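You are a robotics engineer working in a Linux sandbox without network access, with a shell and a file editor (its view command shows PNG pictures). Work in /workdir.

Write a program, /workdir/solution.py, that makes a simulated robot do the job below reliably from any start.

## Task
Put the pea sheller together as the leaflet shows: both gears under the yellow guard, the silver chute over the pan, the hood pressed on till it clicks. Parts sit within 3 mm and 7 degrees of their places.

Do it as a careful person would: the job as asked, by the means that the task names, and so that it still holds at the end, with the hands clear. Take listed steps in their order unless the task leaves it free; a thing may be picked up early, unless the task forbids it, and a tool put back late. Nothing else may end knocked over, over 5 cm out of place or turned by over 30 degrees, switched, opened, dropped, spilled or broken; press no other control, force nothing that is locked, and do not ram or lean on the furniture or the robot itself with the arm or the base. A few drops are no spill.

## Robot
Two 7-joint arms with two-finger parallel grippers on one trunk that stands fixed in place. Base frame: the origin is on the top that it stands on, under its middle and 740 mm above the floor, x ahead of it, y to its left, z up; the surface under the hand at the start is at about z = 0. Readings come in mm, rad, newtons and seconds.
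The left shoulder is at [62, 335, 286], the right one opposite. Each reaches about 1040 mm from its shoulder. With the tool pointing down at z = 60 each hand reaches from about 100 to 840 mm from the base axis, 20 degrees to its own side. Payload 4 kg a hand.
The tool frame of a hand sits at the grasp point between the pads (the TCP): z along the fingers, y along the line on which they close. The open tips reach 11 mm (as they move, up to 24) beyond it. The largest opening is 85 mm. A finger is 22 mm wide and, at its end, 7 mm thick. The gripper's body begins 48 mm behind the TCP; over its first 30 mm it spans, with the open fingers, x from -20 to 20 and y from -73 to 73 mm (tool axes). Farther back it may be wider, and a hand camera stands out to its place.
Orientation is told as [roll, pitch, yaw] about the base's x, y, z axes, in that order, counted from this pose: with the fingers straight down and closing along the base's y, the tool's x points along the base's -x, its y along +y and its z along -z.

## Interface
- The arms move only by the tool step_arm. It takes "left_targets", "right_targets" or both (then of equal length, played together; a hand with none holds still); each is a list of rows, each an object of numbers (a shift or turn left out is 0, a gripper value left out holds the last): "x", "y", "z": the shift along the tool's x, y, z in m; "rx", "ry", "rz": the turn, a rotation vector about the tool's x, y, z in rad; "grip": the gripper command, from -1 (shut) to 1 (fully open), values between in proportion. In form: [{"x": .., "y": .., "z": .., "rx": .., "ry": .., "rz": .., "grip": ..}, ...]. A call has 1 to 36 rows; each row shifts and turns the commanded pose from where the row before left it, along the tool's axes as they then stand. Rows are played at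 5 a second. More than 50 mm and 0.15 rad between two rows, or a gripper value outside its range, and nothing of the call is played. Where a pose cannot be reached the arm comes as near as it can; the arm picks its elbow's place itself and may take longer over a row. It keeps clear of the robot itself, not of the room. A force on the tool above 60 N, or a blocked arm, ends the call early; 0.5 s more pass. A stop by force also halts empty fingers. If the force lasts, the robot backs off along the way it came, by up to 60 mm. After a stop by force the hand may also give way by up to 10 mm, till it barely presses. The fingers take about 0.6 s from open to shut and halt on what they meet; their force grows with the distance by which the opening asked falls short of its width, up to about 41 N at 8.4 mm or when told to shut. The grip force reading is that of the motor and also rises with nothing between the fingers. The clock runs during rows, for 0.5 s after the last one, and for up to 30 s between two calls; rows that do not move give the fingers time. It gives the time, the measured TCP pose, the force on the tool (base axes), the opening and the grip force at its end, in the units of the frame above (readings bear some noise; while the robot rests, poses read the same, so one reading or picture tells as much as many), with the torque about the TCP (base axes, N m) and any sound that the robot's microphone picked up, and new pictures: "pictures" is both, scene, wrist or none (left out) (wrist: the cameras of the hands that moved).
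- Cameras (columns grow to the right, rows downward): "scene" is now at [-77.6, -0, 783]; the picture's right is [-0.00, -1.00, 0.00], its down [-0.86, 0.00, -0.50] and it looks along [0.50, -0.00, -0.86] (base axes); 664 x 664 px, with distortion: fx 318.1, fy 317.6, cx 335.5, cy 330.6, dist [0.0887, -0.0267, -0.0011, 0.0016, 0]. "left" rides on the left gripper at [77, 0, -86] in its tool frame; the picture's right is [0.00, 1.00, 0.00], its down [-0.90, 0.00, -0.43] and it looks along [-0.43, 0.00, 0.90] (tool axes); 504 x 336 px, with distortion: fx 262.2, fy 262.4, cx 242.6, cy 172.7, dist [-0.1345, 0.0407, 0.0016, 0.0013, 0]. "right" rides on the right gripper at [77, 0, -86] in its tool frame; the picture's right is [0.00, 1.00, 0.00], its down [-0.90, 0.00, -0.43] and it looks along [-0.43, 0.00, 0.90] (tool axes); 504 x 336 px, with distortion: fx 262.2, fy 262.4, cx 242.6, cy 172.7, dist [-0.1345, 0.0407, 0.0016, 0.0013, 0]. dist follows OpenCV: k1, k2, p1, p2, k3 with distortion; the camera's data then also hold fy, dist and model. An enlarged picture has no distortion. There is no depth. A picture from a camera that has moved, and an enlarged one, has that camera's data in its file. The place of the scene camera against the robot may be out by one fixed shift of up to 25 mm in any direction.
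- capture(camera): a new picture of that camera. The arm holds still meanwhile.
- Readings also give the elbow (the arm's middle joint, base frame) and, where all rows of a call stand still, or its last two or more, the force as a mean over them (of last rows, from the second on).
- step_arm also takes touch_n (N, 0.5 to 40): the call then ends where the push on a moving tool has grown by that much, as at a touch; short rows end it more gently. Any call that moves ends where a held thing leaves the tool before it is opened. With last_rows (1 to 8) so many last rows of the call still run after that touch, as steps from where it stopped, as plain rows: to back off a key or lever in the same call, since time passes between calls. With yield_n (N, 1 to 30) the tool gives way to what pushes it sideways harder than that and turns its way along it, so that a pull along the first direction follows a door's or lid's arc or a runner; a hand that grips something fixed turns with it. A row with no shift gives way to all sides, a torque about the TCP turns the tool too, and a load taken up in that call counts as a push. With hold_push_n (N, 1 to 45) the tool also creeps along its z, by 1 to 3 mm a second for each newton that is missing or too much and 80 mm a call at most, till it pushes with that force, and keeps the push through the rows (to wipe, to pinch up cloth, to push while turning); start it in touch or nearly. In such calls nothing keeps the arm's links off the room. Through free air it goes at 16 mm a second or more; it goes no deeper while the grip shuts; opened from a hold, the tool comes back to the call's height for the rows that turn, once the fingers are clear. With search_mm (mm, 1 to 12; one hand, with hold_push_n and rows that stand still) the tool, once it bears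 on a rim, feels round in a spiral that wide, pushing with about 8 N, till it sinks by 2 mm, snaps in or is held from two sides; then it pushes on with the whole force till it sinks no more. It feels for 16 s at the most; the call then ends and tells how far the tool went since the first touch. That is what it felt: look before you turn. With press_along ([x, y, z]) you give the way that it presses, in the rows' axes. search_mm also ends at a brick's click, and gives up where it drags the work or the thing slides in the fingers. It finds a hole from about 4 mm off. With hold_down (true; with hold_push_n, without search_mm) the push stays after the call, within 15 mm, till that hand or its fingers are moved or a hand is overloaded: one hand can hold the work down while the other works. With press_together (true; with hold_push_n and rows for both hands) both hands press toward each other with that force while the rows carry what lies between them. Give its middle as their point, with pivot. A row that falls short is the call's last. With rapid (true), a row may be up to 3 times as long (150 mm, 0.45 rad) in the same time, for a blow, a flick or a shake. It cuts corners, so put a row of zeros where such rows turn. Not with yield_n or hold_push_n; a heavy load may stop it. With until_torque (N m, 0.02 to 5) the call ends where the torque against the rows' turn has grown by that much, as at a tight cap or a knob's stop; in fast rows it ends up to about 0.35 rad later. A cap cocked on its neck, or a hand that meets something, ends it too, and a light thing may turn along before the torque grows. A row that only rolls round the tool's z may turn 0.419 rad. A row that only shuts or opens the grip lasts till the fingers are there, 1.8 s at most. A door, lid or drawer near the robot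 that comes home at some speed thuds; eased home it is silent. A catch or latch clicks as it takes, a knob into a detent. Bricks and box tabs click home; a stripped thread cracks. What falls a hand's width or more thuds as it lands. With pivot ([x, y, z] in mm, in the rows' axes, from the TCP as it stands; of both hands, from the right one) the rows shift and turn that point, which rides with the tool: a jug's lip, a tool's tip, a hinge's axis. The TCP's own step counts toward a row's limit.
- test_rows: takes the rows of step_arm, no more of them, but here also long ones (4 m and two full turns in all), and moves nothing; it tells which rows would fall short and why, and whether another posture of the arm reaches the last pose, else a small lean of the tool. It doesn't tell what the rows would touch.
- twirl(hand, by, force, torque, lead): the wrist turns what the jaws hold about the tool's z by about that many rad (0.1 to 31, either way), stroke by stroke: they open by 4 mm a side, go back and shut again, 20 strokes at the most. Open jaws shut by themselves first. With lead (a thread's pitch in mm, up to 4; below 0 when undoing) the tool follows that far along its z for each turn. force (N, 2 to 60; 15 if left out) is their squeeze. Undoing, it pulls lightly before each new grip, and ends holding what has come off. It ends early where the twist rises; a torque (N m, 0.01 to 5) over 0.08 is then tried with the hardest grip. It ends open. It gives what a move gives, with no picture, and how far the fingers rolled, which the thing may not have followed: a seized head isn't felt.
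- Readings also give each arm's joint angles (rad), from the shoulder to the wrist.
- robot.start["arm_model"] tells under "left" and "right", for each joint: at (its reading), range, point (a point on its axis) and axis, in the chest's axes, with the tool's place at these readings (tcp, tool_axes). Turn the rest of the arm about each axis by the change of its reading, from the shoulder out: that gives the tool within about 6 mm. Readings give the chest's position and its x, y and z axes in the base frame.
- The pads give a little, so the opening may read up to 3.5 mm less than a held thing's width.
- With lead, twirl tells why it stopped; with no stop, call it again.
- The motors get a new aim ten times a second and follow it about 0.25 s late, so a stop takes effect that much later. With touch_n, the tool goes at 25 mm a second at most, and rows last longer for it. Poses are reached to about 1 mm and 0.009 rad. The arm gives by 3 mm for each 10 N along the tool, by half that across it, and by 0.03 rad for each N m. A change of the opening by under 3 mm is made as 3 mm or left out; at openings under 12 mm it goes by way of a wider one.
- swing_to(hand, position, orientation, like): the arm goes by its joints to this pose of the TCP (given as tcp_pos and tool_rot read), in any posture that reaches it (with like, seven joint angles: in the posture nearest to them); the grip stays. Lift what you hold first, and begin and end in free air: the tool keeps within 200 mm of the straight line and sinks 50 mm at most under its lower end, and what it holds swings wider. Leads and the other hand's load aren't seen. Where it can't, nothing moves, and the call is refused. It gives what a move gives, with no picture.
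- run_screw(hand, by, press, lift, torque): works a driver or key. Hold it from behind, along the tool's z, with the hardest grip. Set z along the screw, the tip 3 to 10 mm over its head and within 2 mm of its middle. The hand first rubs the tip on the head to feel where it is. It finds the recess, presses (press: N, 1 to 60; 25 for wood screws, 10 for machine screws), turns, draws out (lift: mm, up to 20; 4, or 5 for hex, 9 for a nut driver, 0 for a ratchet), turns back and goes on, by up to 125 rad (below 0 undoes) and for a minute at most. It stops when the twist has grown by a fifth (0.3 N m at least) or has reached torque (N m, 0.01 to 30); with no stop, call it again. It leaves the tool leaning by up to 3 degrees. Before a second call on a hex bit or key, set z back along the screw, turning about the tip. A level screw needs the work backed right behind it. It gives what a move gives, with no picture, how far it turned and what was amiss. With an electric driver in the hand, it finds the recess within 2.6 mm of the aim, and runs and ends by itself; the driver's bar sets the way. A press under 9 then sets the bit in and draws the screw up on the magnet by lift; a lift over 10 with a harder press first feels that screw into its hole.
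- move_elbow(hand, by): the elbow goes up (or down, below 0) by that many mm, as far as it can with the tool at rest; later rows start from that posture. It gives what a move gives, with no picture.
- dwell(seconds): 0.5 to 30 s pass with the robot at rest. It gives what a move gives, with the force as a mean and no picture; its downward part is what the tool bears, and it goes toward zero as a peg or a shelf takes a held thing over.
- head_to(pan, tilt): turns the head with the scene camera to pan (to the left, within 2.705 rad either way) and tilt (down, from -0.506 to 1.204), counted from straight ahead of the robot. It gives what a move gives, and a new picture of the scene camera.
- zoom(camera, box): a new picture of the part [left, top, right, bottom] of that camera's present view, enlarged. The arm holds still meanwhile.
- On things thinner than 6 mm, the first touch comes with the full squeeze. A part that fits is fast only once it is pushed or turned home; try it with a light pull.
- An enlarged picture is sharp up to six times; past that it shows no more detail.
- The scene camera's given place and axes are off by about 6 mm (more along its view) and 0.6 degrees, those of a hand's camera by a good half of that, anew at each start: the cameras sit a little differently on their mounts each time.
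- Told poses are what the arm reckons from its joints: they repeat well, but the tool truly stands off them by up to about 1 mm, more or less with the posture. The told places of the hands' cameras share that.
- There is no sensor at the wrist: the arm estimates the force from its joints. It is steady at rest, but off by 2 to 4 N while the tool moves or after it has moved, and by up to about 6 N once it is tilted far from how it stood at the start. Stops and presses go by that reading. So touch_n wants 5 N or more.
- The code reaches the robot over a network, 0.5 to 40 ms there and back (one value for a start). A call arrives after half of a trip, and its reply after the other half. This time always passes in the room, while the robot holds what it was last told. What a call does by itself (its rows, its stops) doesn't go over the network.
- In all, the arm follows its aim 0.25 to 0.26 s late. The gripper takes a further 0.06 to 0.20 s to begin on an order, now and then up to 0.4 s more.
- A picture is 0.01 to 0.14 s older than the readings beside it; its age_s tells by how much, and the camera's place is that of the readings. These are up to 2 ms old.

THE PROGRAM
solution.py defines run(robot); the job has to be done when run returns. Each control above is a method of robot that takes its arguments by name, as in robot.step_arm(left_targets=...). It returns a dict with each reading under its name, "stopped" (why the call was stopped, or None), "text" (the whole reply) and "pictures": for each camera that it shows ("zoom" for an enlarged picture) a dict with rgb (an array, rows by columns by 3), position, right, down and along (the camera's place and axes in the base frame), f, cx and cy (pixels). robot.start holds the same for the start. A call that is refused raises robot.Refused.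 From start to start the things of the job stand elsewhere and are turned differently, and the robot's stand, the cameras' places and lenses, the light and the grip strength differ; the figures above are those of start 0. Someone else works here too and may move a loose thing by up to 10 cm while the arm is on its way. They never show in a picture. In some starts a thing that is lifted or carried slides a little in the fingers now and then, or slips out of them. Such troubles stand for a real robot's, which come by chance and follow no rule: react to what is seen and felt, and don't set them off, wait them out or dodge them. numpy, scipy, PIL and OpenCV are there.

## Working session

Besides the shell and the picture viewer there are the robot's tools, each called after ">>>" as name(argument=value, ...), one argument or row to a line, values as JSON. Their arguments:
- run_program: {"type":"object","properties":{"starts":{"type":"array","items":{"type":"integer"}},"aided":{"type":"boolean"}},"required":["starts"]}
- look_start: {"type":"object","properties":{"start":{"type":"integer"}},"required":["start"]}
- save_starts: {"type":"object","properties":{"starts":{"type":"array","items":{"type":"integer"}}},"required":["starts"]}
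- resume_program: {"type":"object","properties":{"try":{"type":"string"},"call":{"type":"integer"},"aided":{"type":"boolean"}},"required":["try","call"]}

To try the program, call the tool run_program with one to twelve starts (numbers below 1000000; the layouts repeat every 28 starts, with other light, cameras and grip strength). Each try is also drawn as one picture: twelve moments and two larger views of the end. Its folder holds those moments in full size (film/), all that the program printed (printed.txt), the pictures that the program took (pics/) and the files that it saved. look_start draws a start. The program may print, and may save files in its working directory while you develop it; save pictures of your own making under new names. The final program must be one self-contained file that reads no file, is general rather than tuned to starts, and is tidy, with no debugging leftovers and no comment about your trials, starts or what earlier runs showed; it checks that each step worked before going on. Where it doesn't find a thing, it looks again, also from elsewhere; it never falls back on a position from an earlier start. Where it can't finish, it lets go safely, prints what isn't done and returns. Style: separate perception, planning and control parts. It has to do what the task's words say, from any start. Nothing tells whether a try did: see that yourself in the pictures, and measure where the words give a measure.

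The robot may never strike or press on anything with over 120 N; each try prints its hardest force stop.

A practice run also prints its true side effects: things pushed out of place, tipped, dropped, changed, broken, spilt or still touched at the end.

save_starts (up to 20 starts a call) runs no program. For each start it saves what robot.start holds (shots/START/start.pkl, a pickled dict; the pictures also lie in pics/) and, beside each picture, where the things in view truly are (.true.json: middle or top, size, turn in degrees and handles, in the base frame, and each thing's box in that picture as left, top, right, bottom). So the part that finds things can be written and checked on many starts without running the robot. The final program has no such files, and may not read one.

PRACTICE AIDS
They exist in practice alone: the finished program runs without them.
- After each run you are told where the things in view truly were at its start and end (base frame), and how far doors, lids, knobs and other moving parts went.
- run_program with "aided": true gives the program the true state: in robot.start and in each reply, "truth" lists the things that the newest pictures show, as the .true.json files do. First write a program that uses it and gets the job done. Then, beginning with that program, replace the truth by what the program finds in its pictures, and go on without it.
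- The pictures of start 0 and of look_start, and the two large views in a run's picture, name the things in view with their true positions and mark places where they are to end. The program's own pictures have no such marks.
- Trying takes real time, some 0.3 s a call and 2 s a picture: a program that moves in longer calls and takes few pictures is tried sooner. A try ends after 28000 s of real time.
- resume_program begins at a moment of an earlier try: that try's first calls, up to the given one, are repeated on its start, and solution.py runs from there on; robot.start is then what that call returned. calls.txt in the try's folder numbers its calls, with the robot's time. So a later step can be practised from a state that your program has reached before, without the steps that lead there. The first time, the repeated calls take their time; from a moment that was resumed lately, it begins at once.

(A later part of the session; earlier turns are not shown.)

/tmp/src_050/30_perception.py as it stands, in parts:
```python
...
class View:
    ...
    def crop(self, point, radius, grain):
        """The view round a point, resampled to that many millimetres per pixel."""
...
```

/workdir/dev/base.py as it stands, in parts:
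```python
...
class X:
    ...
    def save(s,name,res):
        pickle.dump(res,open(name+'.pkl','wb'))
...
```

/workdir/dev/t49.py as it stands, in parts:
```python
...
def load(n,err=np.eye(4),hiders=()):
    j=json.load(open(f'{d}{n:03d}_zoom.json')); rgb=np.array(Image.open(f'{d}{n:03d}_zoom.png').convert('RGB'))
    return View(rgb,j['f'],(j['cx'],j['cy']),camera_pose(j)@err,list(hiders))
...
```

```bash
cd /workdir; ls runs/050_start334 runs/050_start334/film; ls runs/050_start334/pics | wc -l; cut -c1-150 runs/050_start334/calls.txt | sed -n 85,330p | grep -v test_rows | head -200
```

```text
runs/050_start334:
calls.txt
film
film.png
pics
printed.txt
solution.py

runs/050_start334/film:
00_0s.png
01_36s.png
02_95s.png
03_122s.png
04_173s.png
05_320s.png
06_479s.png
07_689s.png
08_949s.png
09_1110s.png
10_1306s.png
11_1514s.png
1034
85 137.8 s step_arm
86 139.1 s step_arm
88 142.8 s step_arm
89 142.8 s zoom
90 144.8 s step_arm
91 149.1 s step_arm
92 150.9 s step_arm
93 152.8 s step_arm
94 152.9 s zoom
96 154.4 s step_arm
97 157.9 s step_arm
98 157.9 s zoom
100 159.2 s step_arm
101 162.7 s step_arm
102 163.8 s step_arm
103 165.1 s step_arm
105 167.7 s step_arm
107 170.1 s step_arm
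108 170.1 s zoom
109 170.1 s zoom
110 170.1 s zoom
111 170.1 s zoom
113 173.1 s step_arm
114 173.1 s zoom
115 173.1 s zoom
116 173.1 s zoom
117 173.1 s zoom
119 176.4 s step_arm
120 176.4 s zoom
121 176.5 s zoom
122 176.5 s zoom
123 176.5 s zoom
125 179.0 s step_arm
126 179.0 s zoom
127 179.1 s zoom
128 179.1 s zoom
129 179.1 s zoom
131 213.2 s step_arm
132 214.8 s swing_to
133 214.8 s zoom
134 214.8 s zoom
135 214.8 s zoom
136 214.8 s zoom
138 226.7 s step_arm
139 226.7 s zoom
140 226.8 s zoom
142 236.2 s step_arm
143 236.2 s zoom
144 236.2 s zoom
145 236.2 s zoom
146 236.2 s zoom
148 239.2 s step_arm
149 239.2 s zoom
150 239.2 s zoom
151 239.2 s zoom
152 239.2 s zoom
154 242.7 s step_arm
155 242.7 s zoom
156 242.7 s zoom
157 242.7 s zoom
158 242.7 s zoom
160 245.3 s step_arm
161 245.3 s zoom
162 245.3 s zoom
163 245.3 s zoom
164 245.4 s zoom
166 278.7 s step_arm
167 280.4 s swing_to
168 280.4 s zoom
169 280.4 s zoom
170 280.4 s zoom
171 280.5 s zoom
173 288.9 s step_arm
174 288.9 s zoom
175 289.0 s zoom
176 289.0 s zoom
177 289.0 s zoom
179 292.0 s step_arm
180 292.0 s zoom
181 292.0 s zoom
182 292.0 s zoom
183 292.0 s zoom
185 294.9 s step_arm
186 294.9 s zoom
187 295.0 s zoom
188 295.0 s zoom
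189 295.0 s zoom
191 297.6 s step_arm
192 297.6 s zoom
193 297.6 s zoom
194 297.6 s zoom
195 297.6 s zoom
197 323.9 s step_arm
198 326.0 s swing_to
200 330.5 s step_arm
201 330.5 s zoom
203 336.5 s step_arm
204 336.5 s zoom
205 336.5 s zoom
206 336.5 s zoom
207 336.5 s zoom
209 339.5 s step_arm
210 339.5 s zoom
211 339.5 s zoom
212 339.6 s zoom
213 339.6 s zoom
215 342.8 s step_arm
216 342.8 s zoom
217 342.8 s zoom
218 342.9 s zoom
219 342.9 s zoom
221 345.4 s step_arm
222 345.4 s zoom
223 345.4 s zoom
224 345.4 s zoom
225 345.5 s zoom
227 379.6 s step_arm
228 381.4 s swing_to
229 381.4 s zoom
230 381.4 s zoom
231 381.4 s zoom
232 381.5 s zoom
234 391.0 s step_arm
235 391.0 s zoom
236 391.0 s zoom
237 391.0 s zoom
238 391.0 s zoom
240 394.0 s step_arm
241 394.0 s zoom
242 394.0 s zoom
243 394.0 s zoom
244 394.0 s zoom
246 397.0 s step_arm
247 397.0 s zoom
248 397.0 s zoom
249 397.1 s zoom
250 397.1 s zoom
252 399.6 s step_arm
253 399.7 s zoom
254 399.7 s zoom
255 399.7 s zoom
256 399.7 s zoom
258 433.9 s step_arm
259 436.0 s swing_to
260 436.0 s zoom
261 436.0 s zoom
262 436.0 s zoom
263 436.1 s zoom
265 447.7 s step_arm
266 447.7 s zoom
267 447.7 s zoom
268 447.7 s zoom
269 447.7 s zoom
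271 457.6 s step_arm
272 457.6 s zoom
273 457.6 s zoom
274 457.7 s zoom
275 457.7 s zoom
277 464.2 s step_arm
278 467.1 s step_arm
279 467.1 s zoom
281 472.1 s step_arm
282 473.9 s swing_to
283 473.9 s zoom
284 474.0 s zoom
285 474.0 s zoom
286 474.0 s zoom
288 482.8 s step_arm
289 482.8 s zoom
290 482.8 s zoom
291 482.8 s zoom
292 482.8 s zoom
294 485.8 s step_arm
295 485.8 s zoom
296 485.8 s zoom
297 485.8 s zoom
298 485.8 s zoom
300 489.1 s step_arm
301 489.1 s zoom
302 489.1 s zoom
303 489.1 s zoom
304 489.1 s zoom
306 491.7 s step_arm
307 491.7 s zoom
308 491.7 s zoom
309 491.8 s zoom
310 491.8 s zoom
312 524.1 s step_arm
313 526.3 s swing_to
314 526.3 s zoom
315 526.3 s zoom
316 526.3 s zoom
317 526.3 s zoom
319 536.2 s step_arm
320 536.2 s zoom
321 536.2 s zoom
322 536.2 s zoom
323 536.3 s zoom
326 543.6 s step_arm
327 545.8 s swing_to
```

View /workdir/runs/050_start334/film.png

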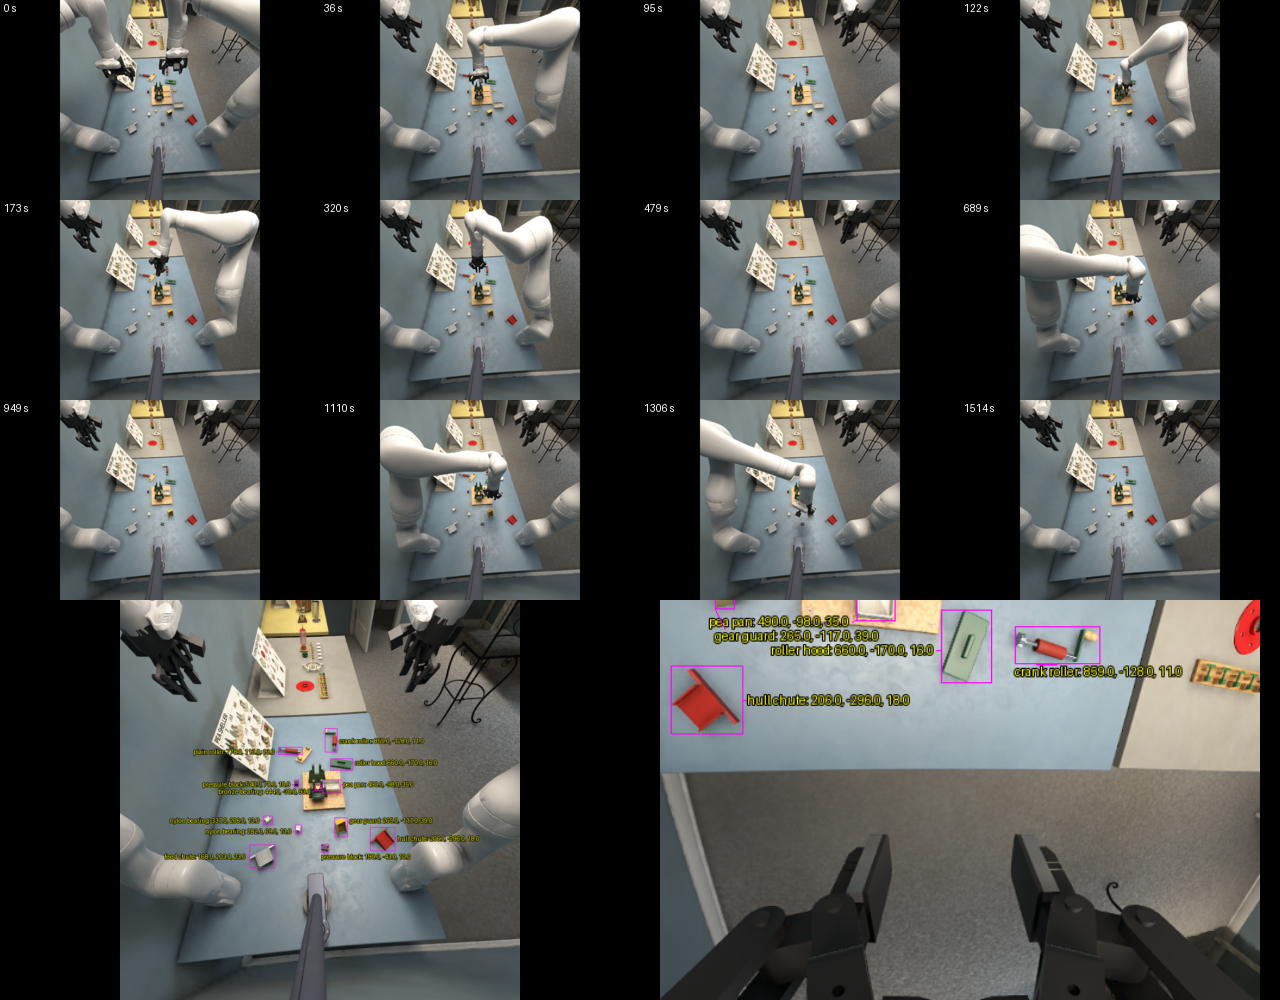

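View /workdir/runs/050_start328/film.png

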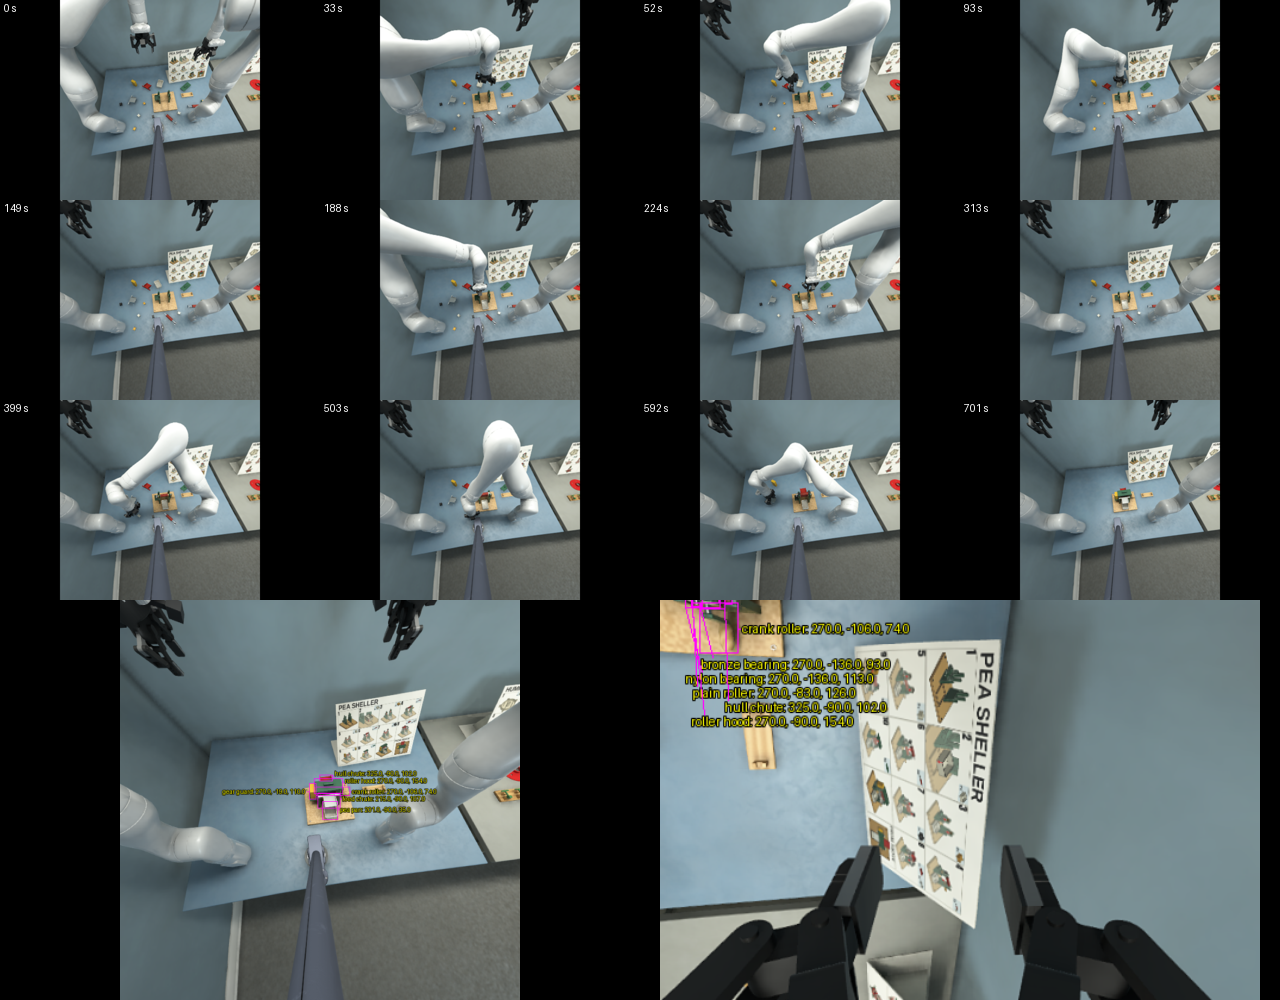

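```bash
cd /workdir; ls runs/050_start334/pics | head -20; python - <<'E'
import json,glob,numpy as np
from PIL import Image, ImageDraw
P=np.array([280,-105,15.])
out=[]
for f in sorted(glob.glob('runs/050_start334/pics/*.json')):
    d=json.load(open(f))
    try:
        pos=np.array(d['position']);R=np.array([d['right'],d['down'],d['along']])
    except Exception as e: continue
    l=R@(P-pos)
    if l[2]<=0: continue
    im=Image.open(f[:-5]+'.png')
    u=l[0]/l[2]*d['f']+d['cx'];v=l[1]/l[2]*d['f']+d['cy']
    if 0<u<im.size[0] and 0<v<im.size[1]:
        out.append((f,u,v,d['f']/l[2],pos))
print(len(out))
W=200
sel=out[:48]
M=Image.new('RGB',(8*W,6*W))
for i,(f,u,v,s,pos) in enumerate(sel):
    im=Image.open(f[:-5]+'.png').convert('RGB'); r=75*s
    c=im.crop((int(u-r),int(v-r),int(u+r),int(v+r))).resize((W,W),Image.LANCZOS)
    ImageDraw.Draw(c).text((2,2),f.split('/')[-1][:-5]+' '+str(pos.astype(int)),fill=(255,0,255))
    M.paste(c,((i%8)*W,(i//8)*W))
M.save('/tmp/m.png')
E
```

```text
000_left.json
000_left.png
000_right.json
000_right.png
000_scene.json
000_scene.png
008_zoom.json
008_zoom.png
009_zoom.json
009_zoom.png
010_zoom.json
010_zoom.png
011_zoom.json
011_zoom.png
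015_zoom.json
015_zoom.png
019_zoom.json
019_zoom.png
022_zoom.json
022_zoom.png
146
```

View /tmp/m.png

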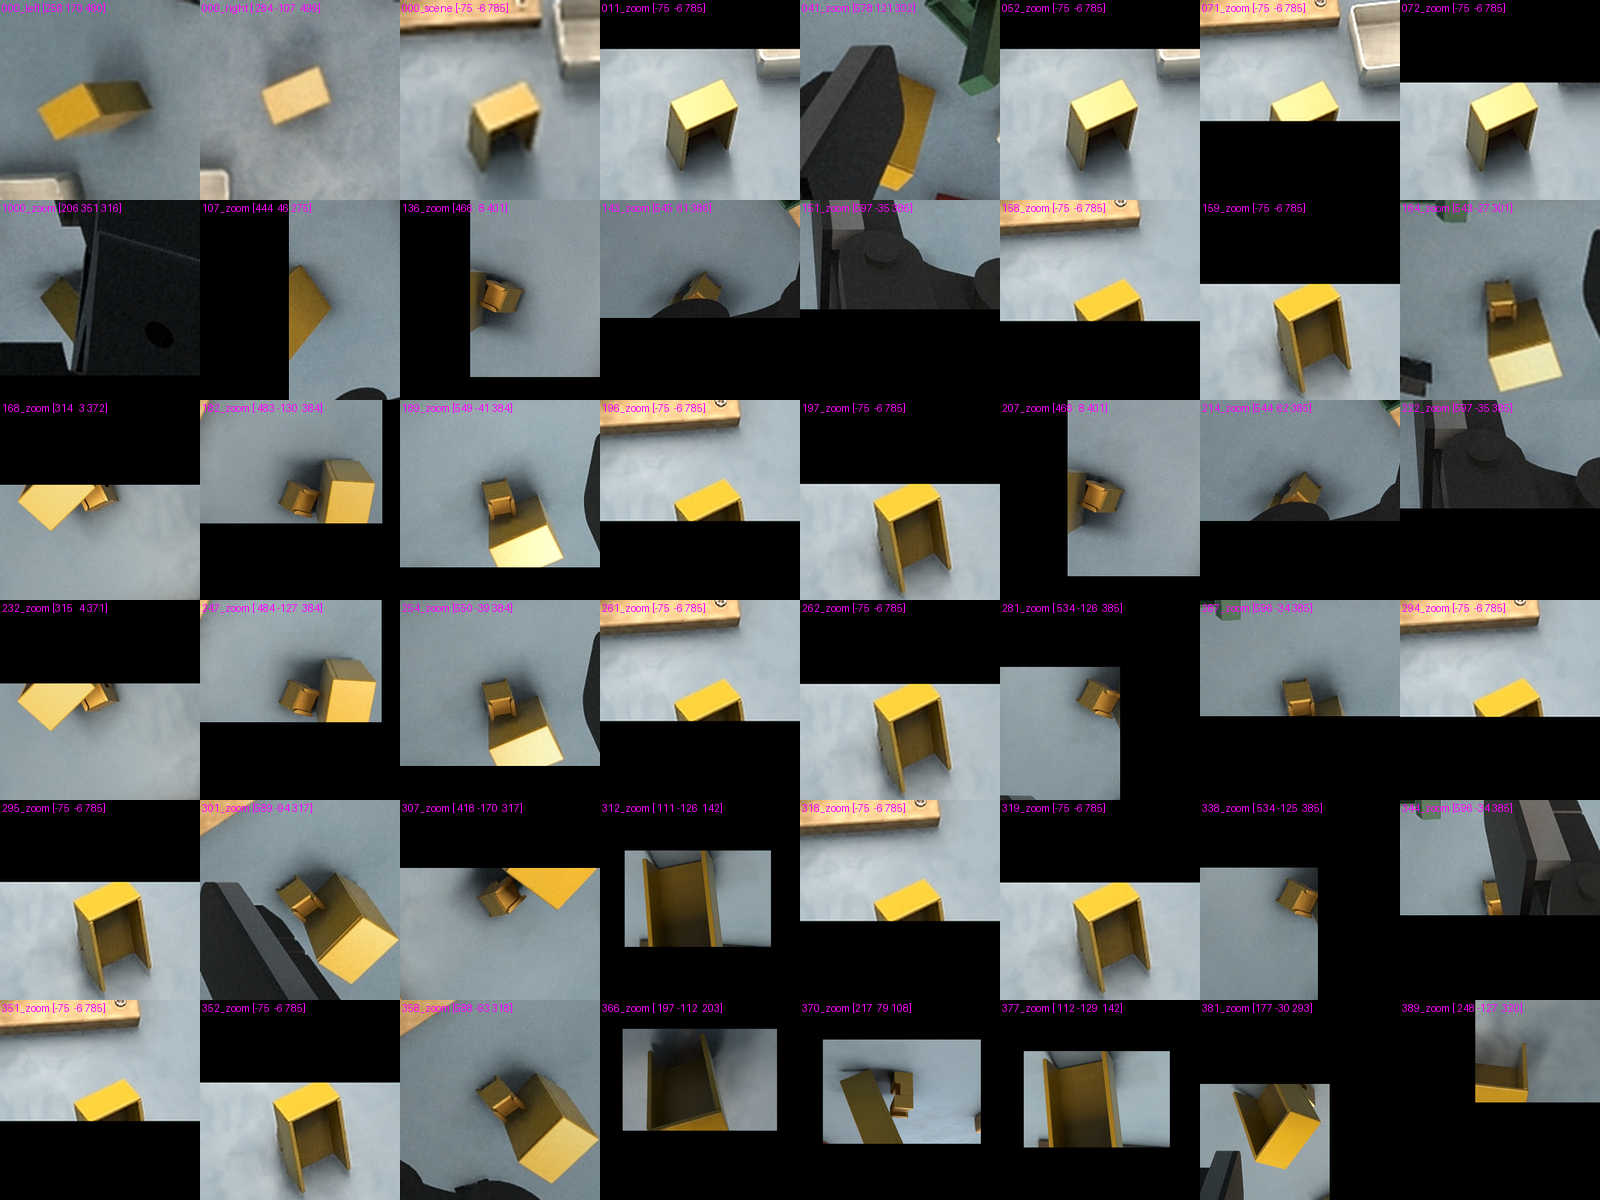

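```bash
cd /workdir; cat src/40_planning.py | sed -n 1,420p
```

```text
# =============================================================================================
# Planning: the arms' geometry, grasps and routes
# =============================================================================================

HANDS = ('left', 'right')
TOOL_DOWN = np.diag([-1., 1., -1.])
LIMB_RADIUS = 48.0


@functools.cache
def draw_limb(length):
    angles = np.arange(8) * np.pi / 4
    return Shape([Prism(2, np.c_[np.cos(angles), np.sin(angles)] * (LIMB_RADIUS + 3), -40, length + 40)], 40)


class Chain:
    """The joints of one arm, from the robot's own model of it."""

    def __init__(self, model, chest):
        self.zero, self.limits = np.array(model['at']), np.array(model['range'])
        self.points, self.axes = apply(chest, model['point']), unit(np.array(model['axis']) @ chest[:3, :3].T)
        self.tool = chest @ pose(model['tcp'], Rotation.from_matrix(np.transpose(model['tool_axes'])).as_matrix())
        self.cross = np.array([np.cross(np.eye(3), axis) for axis in self.axes])
        self.shoulder = np.r_[self.points[0, :2], self.points[1, 2]]
        self.side = np.sign(self.shoulder[1])
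        self.wrist = apply(inverse(self.tool), self.points[5])
        self.span = np.linalg.norm(np.diff(self.points[[1, 3, 5]], axis=0), axis=1).sum()
        self._postures = {}

    def forward(self, joints):
        """The tool's pose, and a point and the direction of each joint's axis."""
        angles = (joints - self.zero)[:, None, None]
        links = np.tile(np.eye(4), (7, 1, 1))
        links[:, :3, :3] += np.sin(angles) * self.cross + (1 - np.cos(angles)) * self.cross @ self.cross
        links[:, :3, 3] = self.points - np.einsum('nij,nj->ni', links[:, :3, :3], self.points)
        for k in range(1, 7):
            links[k] = links[k - 1] @ links[k]
        points = np.einsum('nij,nj->ni', links[:, :3, :3], self.points) + links[:, :3, 3]
        return links[6] @ self.tool, points, np.einsum('nij,nj->ni', links[:, :3, :3], self.axes)

    def follow(self, joints, goal):
        """The joints after a short move to a pose, made with the least motion as the robot makes it;
        None if the pose is out of reach that way."""
        for _ in range(25):
            tool, points, axes = self.forward(joints)
            error = np.r_[(goal[:3, 3] - tool[:3, 3]) / 1000, cv2.Rodrigues(goal[:3, :3] @ tool[:3, :3].T)[0][:, 0]]
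            if np.abs(error).max() < 5e-4:
                return joints
            jacobian = np.vstack([np.cross(axes, tool[:3, 3] - points).T / 1000, axes.T])
            for _ in range(2):
                step = jacobian.T @ np.linalg.solve(jacobian @ jacobian.T + 2e-5 * np.eye(6), error)
                stopped = np.where(step > 0, joints >= self.limits[:, 1], joints <= self.limits[:, 0])
                if not stopped.any():
                    break
                jacobian[:, stopped] = 0
            joints = np.clip(joints + step * min(1, .12 / np.abs(step).max()), *self.limits.T)
        return None

    def bearing(self, point):
        """The angle from straight ahead at which a point lies from the shoulder, toward the other arm."""
        return -self.side * np.arctan2(*(point - self.shoulder)[1::-1])

    def posture(self, tool):
        """Joints, elbow up, that hold the hand at about a pose, however it is rolled; None if there are none."""
        key = (*np.round(tool[:3, 3] / 15), *np.round(tool[:3, 2] * 12))
        if key not in self._postures:
            plain = np.array([self.bearing(apply(tool, self.wrist)), .6, 0, 1.5, 0, 1, 0])
            axes = self.forward(plain)[0][:3, :3]
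            goal = pose(tool[:3, 3], rotation_between(axes[:, 2], tool[:3, 2]) @ axes)
            self._postures[key] = self.follow(plain, goal)
        return self._postures[key]

    def roll_after(self, joints, spin, goal):
        """About where the last joint stands once the hand has gone to a goal, spinning so far about the upright."""
        swing = self.bearing(apply(goal, self.wrist)) - self.bearing(self.skeleton(joints)[3])
        return joints[6] - swing - self.side * spin

    def slack(self, joints):
        """How far the joint that is nearest to its end still is from it."""
        return np.min(np.abs(joints[:, None] - self.limits))

    def skeleton(self, joints):
        """Foot, shoulder, elbow, wrist and the back of the hand."""
        tool, points, _ = self.forward(joints)
        return np.array([self.shoulder * (1, 1, 0), self.shoulder, points[3], points[5], apply(tool, -180 * Z)])

    def bodies(self, joints, width, blur):
        """The whole arm with its hand."""
        bones = self.skeleton(joints)
        limbs = [Body(draw_limb(round(np.linalg.norm(b - a), -1)), pose(a, rotation_between(Z, unit(b - a))), blur)
                 for a, b in zip(bones, bones[1:])]
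        return limbs + [Body(draw_hand(round(width)), self.forward(joints)[0], blur)]


def footprint(body):
    """The corners of the patch of table that a body covers."""
    corners = apply(body.pose, body.shape.verts)[:, :2]
    return list(corners[ConvexHull(corners).vertices])


def ringed(points, radius):
    return [point[:2] + radius * way[:2] for point in points for way in (X, -X, Y, -Y)]


def depth_within(sides, points):
    """How far the points lie inside a convex outline on the table."""
    return -np.max(points[:, :2] @ sides[:, :2].T + sides[:, 2], axis=1)


class Bench:
    """What is known of the table and of the things on it."""

    def __init__(self, arms):
        self.frame = None
        self.loose, self.seated = [], []
        self.ground = []        # the corners of the frame and of the places from which parts were taken
        self.taken = []         # those parts, as they lay, and wherever else they were to be laid
        self._feet = [arm.chain.shoulder[:2] for arm in arms] + [np.array([-30, 0])]
        self._air = [point for arm in arms for point in (*arm.chain.skeleton(arm.joints)[:, :2],
                                                         *ringed(arm.chain.skeleton(arm.ready), 20))]
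        self._outlines = {}

    def outlines(self):
        """The outline of what is known to be table, and that of the space which is known to be free of walls."""
        key = (len(self.ground), *self.loose)
        if key not in self._outlines:
            used = self.ground + [corner for thing in self.loose if thing.kind is not LEAFLET
                                  for corner in footprint(thing)]
            table = self._feet + used + [leaflet.centre[:2] for leaflet in self.known(LEAFLET)]
            air = self._air + ringed(used, 50) + ringed(table, 20)
            self._outlines = {key: (ConvexHull(table).equations, ConvexHull(air).equations)}
        return self._outlines[key]

    def within_table(self, points):
        return depth_within(self.outlines()[0], points)

    def overhang(self, points):
        return -depth_within(self.outlines()[1], points).min()

    def bodies(self, but=None):
        return [body for body in (self.frame, *self.loose, *self.seated) if body not in (None, but)]

    def add(self, kind, at, astray=False):
        self.loose.append(Thing(kind.shape, at, kind=kind, astray=astray))

    def take(self, thing):
        self.loose.remove(thing)
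        self.taken.append(thing)
        self.ground += footprint(thing)

    def known(self, kind):
        return [thing for thing in self.loose if thing.kind is kind]

    def missing(self, kind):
        return kind.count - sum(thing.kind is kind for thing in self.loose + self.seated)

    def lost(self):
        """The kinds of which one is missing that a hand may have had."""
        return [kind for kind in PARTS if self.missing(kind) and any(thing.kind is kind for thing in self.taken)]

    def seat(self, step):
        return self.frame.pose @ pose(step.seat)

    def sitter(self, step):
        """The thing in a step's seat, or None."""
        return next((thing for thing in self.seated if gap_between(thing.pose, self.seat(step)) < 1), None)

    def holds(self, step, at, slack=2.8):
        """Whether a step's part counts as seated at a pose. A roller may have rolled any way. A part that goes
        through a throat can jam in it just short of its seat, so it may hardly stand higher."""
        off, middle = inverse(self.seat(step)) @ at, step.kind.shape.middle
        shift = apply(off, middle) - middle
        if step.kind in (CRANK, PLAIN):
            askew = np.arccos(np.clip(off[0, 0], -1, 1))
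        else:
            askew = min(angle_between(off, twin) for twin in step.kind.twins)
        return askew < .1 and np.linalg.norm(shift) < slack and (shift[2] < 1 or not step.throat)

    def fill(self, step):
        self.seated.append(Thing(step.kind.shape, self.seat(step), kind=step.kind))

    def unseat(self, step, at):
        self.seated.remove(self.sitter(step))
        self.add(step.kind, at, astray=True)

    def in_pan(self, thing):
        local = apply(inverse(self.seat(STEPS[0])), thing.centre)
        return bool(self.sitter(STEPS[0])) and np.all((local > PAN.shape.lo) & (local < PAN.shape.hi))

    def on_board(self, points):
        local, board = apply(inverse(self.frame.pose), points), FRAME.shape
        return np.all((local[..., :2] > board.lo[:2]) & (local[..., :2] < board.hi[:2]), axis=-1)


@dataclass(eq=False)
class Grasp:
    pinch: Pinch
    closing: np.ndarray     # the tool's pose in the part's axes as the jaws begin to close
    held: np.ndarray        # the same once the part has turned square with the pads
    cost: float


@dataclass(eq=False)
class Laying:
    """A way to lay a held part down."""
    down: np.ndarray        # the side on which it comes to rest
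    rest: np.ndarray        # its pose then
    release: np.ndarray     # its pose when it is let go, from which it may tip over into the other
    cost: float

    def moved(self, by):
        return replace(self, rest=by @ self.rest, release=by @ self.release)


@dataclass(eq=False)
class Load:
    kind: Kind
    grip: np.ndarray        # the part's pose in the tool's axes
    width: float


@dataclass(eq=False)
class Transfer:
    """How to bring a thing to its seat or, where that can't be done at once, to a better place on the table."""
    arm: object
    thing: Thing
    grasp: Grasp
    opening: float
    path: list              # from where the hand is to where it looks at the thing
    lift: list              # the shifts by which it is raised from where it lies
    target: np.ndarray      # its pose when it is let go
    laying: Laying          # None if that is in its seat


@dataclass(eq=False)
class Drag:
    """How to draw a thing that no grasp fits into the open, with the shut fingertips on its top."""
    arm: object
    path: list              # from where the hand is to above where the thing is to end
    tool: np.ndarray        # the hand's pose just above the thing
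    stroke: np.ndarray


def lean_of(tool):
    return np.arccos(np.clip(-tool[2, 2], -1, 1))


def awkwardness(lean):
    """A cost for a hand that leans; from an eighth of a turn on, the arm can do so in few places."""
    return 1.2 * abs(lean) + 12 * max(0, abs(lean) - .75) ** 2


def height_of(tool, width):
    """How high above the table the hand's lowest point is."""
    return tool[2, 3] + np.min(draw_hand(round(width)).verts @ tool[2, :3])


def manner_of(grasp):
    """How the hand is turned against the part, roughly."""
    return tuple(np.round(grasp.closing[:3, :3], 1).flat)


def either_way(amounts):
    return dict.fromkeys(sign * amount for amount in amounts for sign in SIDES)


def bites(kind, pinch, held):
    """Whether the hand fits round a part, and both pads get enough of it."""
    if Body(kind.shape, inverse(held)).clearance(feelers(draw_hand(round(pinch.width + 8)), 400)) < 0:
        return False
    x, y, z = apply(inverse(held), kind.shape.skin).T
    covered = (np.abs(x) < 11) & (z < tip_reach(pinch.width) - .5)
    least = 18 / (2 * kind.shape.step) ** 2
    return all(np.sum(covered & (side * y > pinch.width / 2 - 2)) > least for side in SIDES)


def underside(thing):
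    """The direction in a thing's own axes that points down: the nearest on which it can rest, unless it is tilted."""
    down, actual = thing.kind.down_of(thing.pose)[0], -thing.pose[2, :3]
    return tuple(down if down @ actual > .97 else unit(np.round(actual, 1)))


@functools.cache
def grasps_of(kind, down):
    """All grasps of a part that lies with that side down, the easiest first."""
    down, grasps = np.array(down), []
    floor = np.max(kind.shape.verts @ down)
    for pinch in kind.pinches:
        cant = abs(pinch.axis @ down)
        if cant > .85:
            continue
        point = np.array(pinch.point, float)
        sink = unit(down - pinch.axis * (pinch.axis @ down))
        depths = list(dict.fromkeys(min(depth, floor - point @ down - 3.2) for depth in pinch.depths))
        for side, tilt, depth, slide in itertools.product(SIDES, np.radians(np.arange(-66, 67, 11)), depths,
                                                          either_way(pinch.slides)):
            across = side * pinch.axis
            ahead = np.cross(across, sink)
            along = sink * np.cos(tilt) + ahead * np.sin(tilt)
            tips = sink * (depth - 11 * abs(np.sin(tilt))) + ahead * (slide + 7 * np.sin(tilt))
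            tips = point + (along * depth if pinch.radial else tips)
            held = pose(tips - along * tip_reach(pinch.width), np.c_[np.cross(across, along), across, along])
            cost = pinch.cost + 2 * cant + awkwardness(tilt) + .35 * depths.index(depth) + .3 * np.sqrt(abs(slide))
            if height_of(kind.resting(down, 0, 0, 0) @ held, pinch.width) > 1.5 and bites(kind, pinch, held):
                grasps += [Grasp(pinch, turned_about(held, point, down * skew), held, cost + 3 * abs(skew))
                           for skew in either_way(pinch.skews)]
    return sorted(grasps, key=lambda grasp: grasp.cost)


def layings(kind, held, width, most_fall):
    """The ways to lay down a part that is held so, with its middle over the origin. Where the hand would have to
    lean far the part may be let go tilted, and where the hand can't get low enough it falls a little."""
    for down, rest in kind.rests:
        lean, way = lean_of(rest @ held), unit((rest @ held)[:3, 2] * (1, 1, 0))
        releases = [rest]
        if .8 < lean < 2 and len(kind.downs) > 2:
            edge, limit = kind.tipping(rest, way)
            releases.append(turned_about(rest, edge, np.cross(Z, way) * np.clip(limit - .35, 0, lean - .5)))
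        for release in releases:
            tool, tilt = release @ held, angle_between(rest, release)
            fall = max(0, 2 - height_of(tool, width))
            if lean_of(tool) < 1.2 and fall < most_fall:
                cost = awkwardness(lean_of(tool)) + 2 * abs(tool[2, 1]) + 2.5 * tilt + .3 * fall
                yield Laying(down, rest, shifted(release, Z * fall), cost - 8 * kind.readiness(down))


@functools.cache
def layings_after(kind, down, grasp):
    """The ways to lay a part down again after a grasp: if it lay level, with the same side down or a readier one."""
    tilted, readiness = np.max(np.array(kind.downs) @ down) < .99, kind.readiness(np.array(down))
    return [laying for laying in layings(kind, grasp.held, grasp.pinch.width, 3.5)
            if tilted or laying.down @ down > .99 or kind.readiness(laying.down) > readiness + .3]


@functools.cache
def handiest(kind, down):
    """The few grasps, each with the hand turned differently, that best help a part on."""
    moves = sorted(((grasp.cost + laying.cost, grasp) for grasp in grasps_of(kind, down)
                    for laying in layings_after(kind, down, grasp)), key=lambda move: move[0])
    best = {}
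    for cost, grasp in moves:
        if cost < moves[0][0] + 1:
            best.setdefault(manner_of(grasp), grasp)
    return list(best.values())[:4]


def spin_between(a, b):
    """The turn about the upright that takes one pose nearest to the other."""
    change = b[:3, :3] @ a[:3, :3].T
    return np.arctan2(change[1, 0] - change[0, 1], change[0, 0] + change[1, 1])


def backed(tool, distance):
    return tool @ pose(-distance * Z)


def between(start, goal, longest, widest=.14, fewest=1):
    """Poses along the straight way to the goal, no more than so far and so wide apart."""
    count = int(np.ceil(max(fewest, gap_between(start, goal) / longest, angle_between(start, goal) / widest)))
    return [part_way(start, goal, share) for share in np.arange(1, count + 1) / count]


def paced(chain, joints, start, goal, longest):
    """Poses along the straight way to the goal, and the joints at its end. They are close enough together for the
    wrist to do its own rolling; where it has to hurry, the robot helps by swinging the elbow."""
    poses, fastest = between(start, goal, longest), 0
    for tool in poses:
        after = chain.follow(joints, tool)
        if after is not None:
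            joints, fastest = after, max(fastest, abs(after[6] - joints[6]))
    return between(start, goal, longest, fewest=len(poses) * max(1, fastest / .17)), joints


def crossing(corners, start, goal, spin):
    """Waypoints along a line through the corners, on which the tool spins about the upright as it tilts."""
    tilt = rotvec_of(start[:3, :3].T @ turn(-Z * spin) @ goal[:3, :3])
    lengths = np.cumsum(np.r_[0, np.linalg.norm(np.diff(corners, axis=0), axis=1) + 1])
    knots = lengths / lengths[-1]
    count = max(1, int(np.ceil((abs(spin) + np.linalg.norm(tilt)) / .8)))
    return [pose([np.interp(share, knots, column) for column in np.transpose(corners)],
                 turn(Z * spin * share) @ start[:3, :3] @ turn(tilt * share))
            for share in np.unique(np.round(np.r_[knots, np.arange(count) / count], 3))]


@functools.cache
def feelers(shape, most):
    """Points that stand for a shape in tests for collisions."""
    return np.vstack([shape.verts, thinned(shape.points, most), thinned(shape.skin, most)])


def hand_points(width, load, most):
    points = feelers(draw_hand(round(width)), most)
    return np.vstack([points, apply(load.grip, feelers(load.kind.shape, most))]) if load else points


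LOOK_BACK = 90.0        # how far short of a grasp the hand stops to look
ELBOW_ROOM = 130.0      # from how far off a neighbour may be in the way of a grasp
FINGER_GAP = 7.0        # how far above a thing the fingertips stop before they feel for it
POUR = (1.2, 1.75, 2.3)     # the tilts through which the pan is turned to empty it
HOVER = 14.0            # how far above the mouth of its seat a part is looked at


class Planner:
    """Finds grasps and routes that keep clear of all that is known. 'confirm' asks the robot about a path."""

    def __init__(self, arms, bench, confirm):
        self.arms, self.bench, self.confirm = arms, bench, confirm
        self.leeway = 3         # how far a limb may stand out of the space that is known to be free of walls

    def obstacles(self, arm, but=None, parked=True):
        """All that an arm has to keep clear of, with the other arm parked or where it now is."""
        other, = (other for other in self.arms if other is not arm)
        return self.bench.bodies(but) + (other.parked if parked else other.bodies()) + [Body(HEAD_POST, np.eye(4))]

    @staticmethod
    def hand_clearance(tool, width, obstacles, load=None, most=1500):
        points = apply(tool, hand_points(width, load, most))
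        lo, hi = points.min(0), points.max(0)
```

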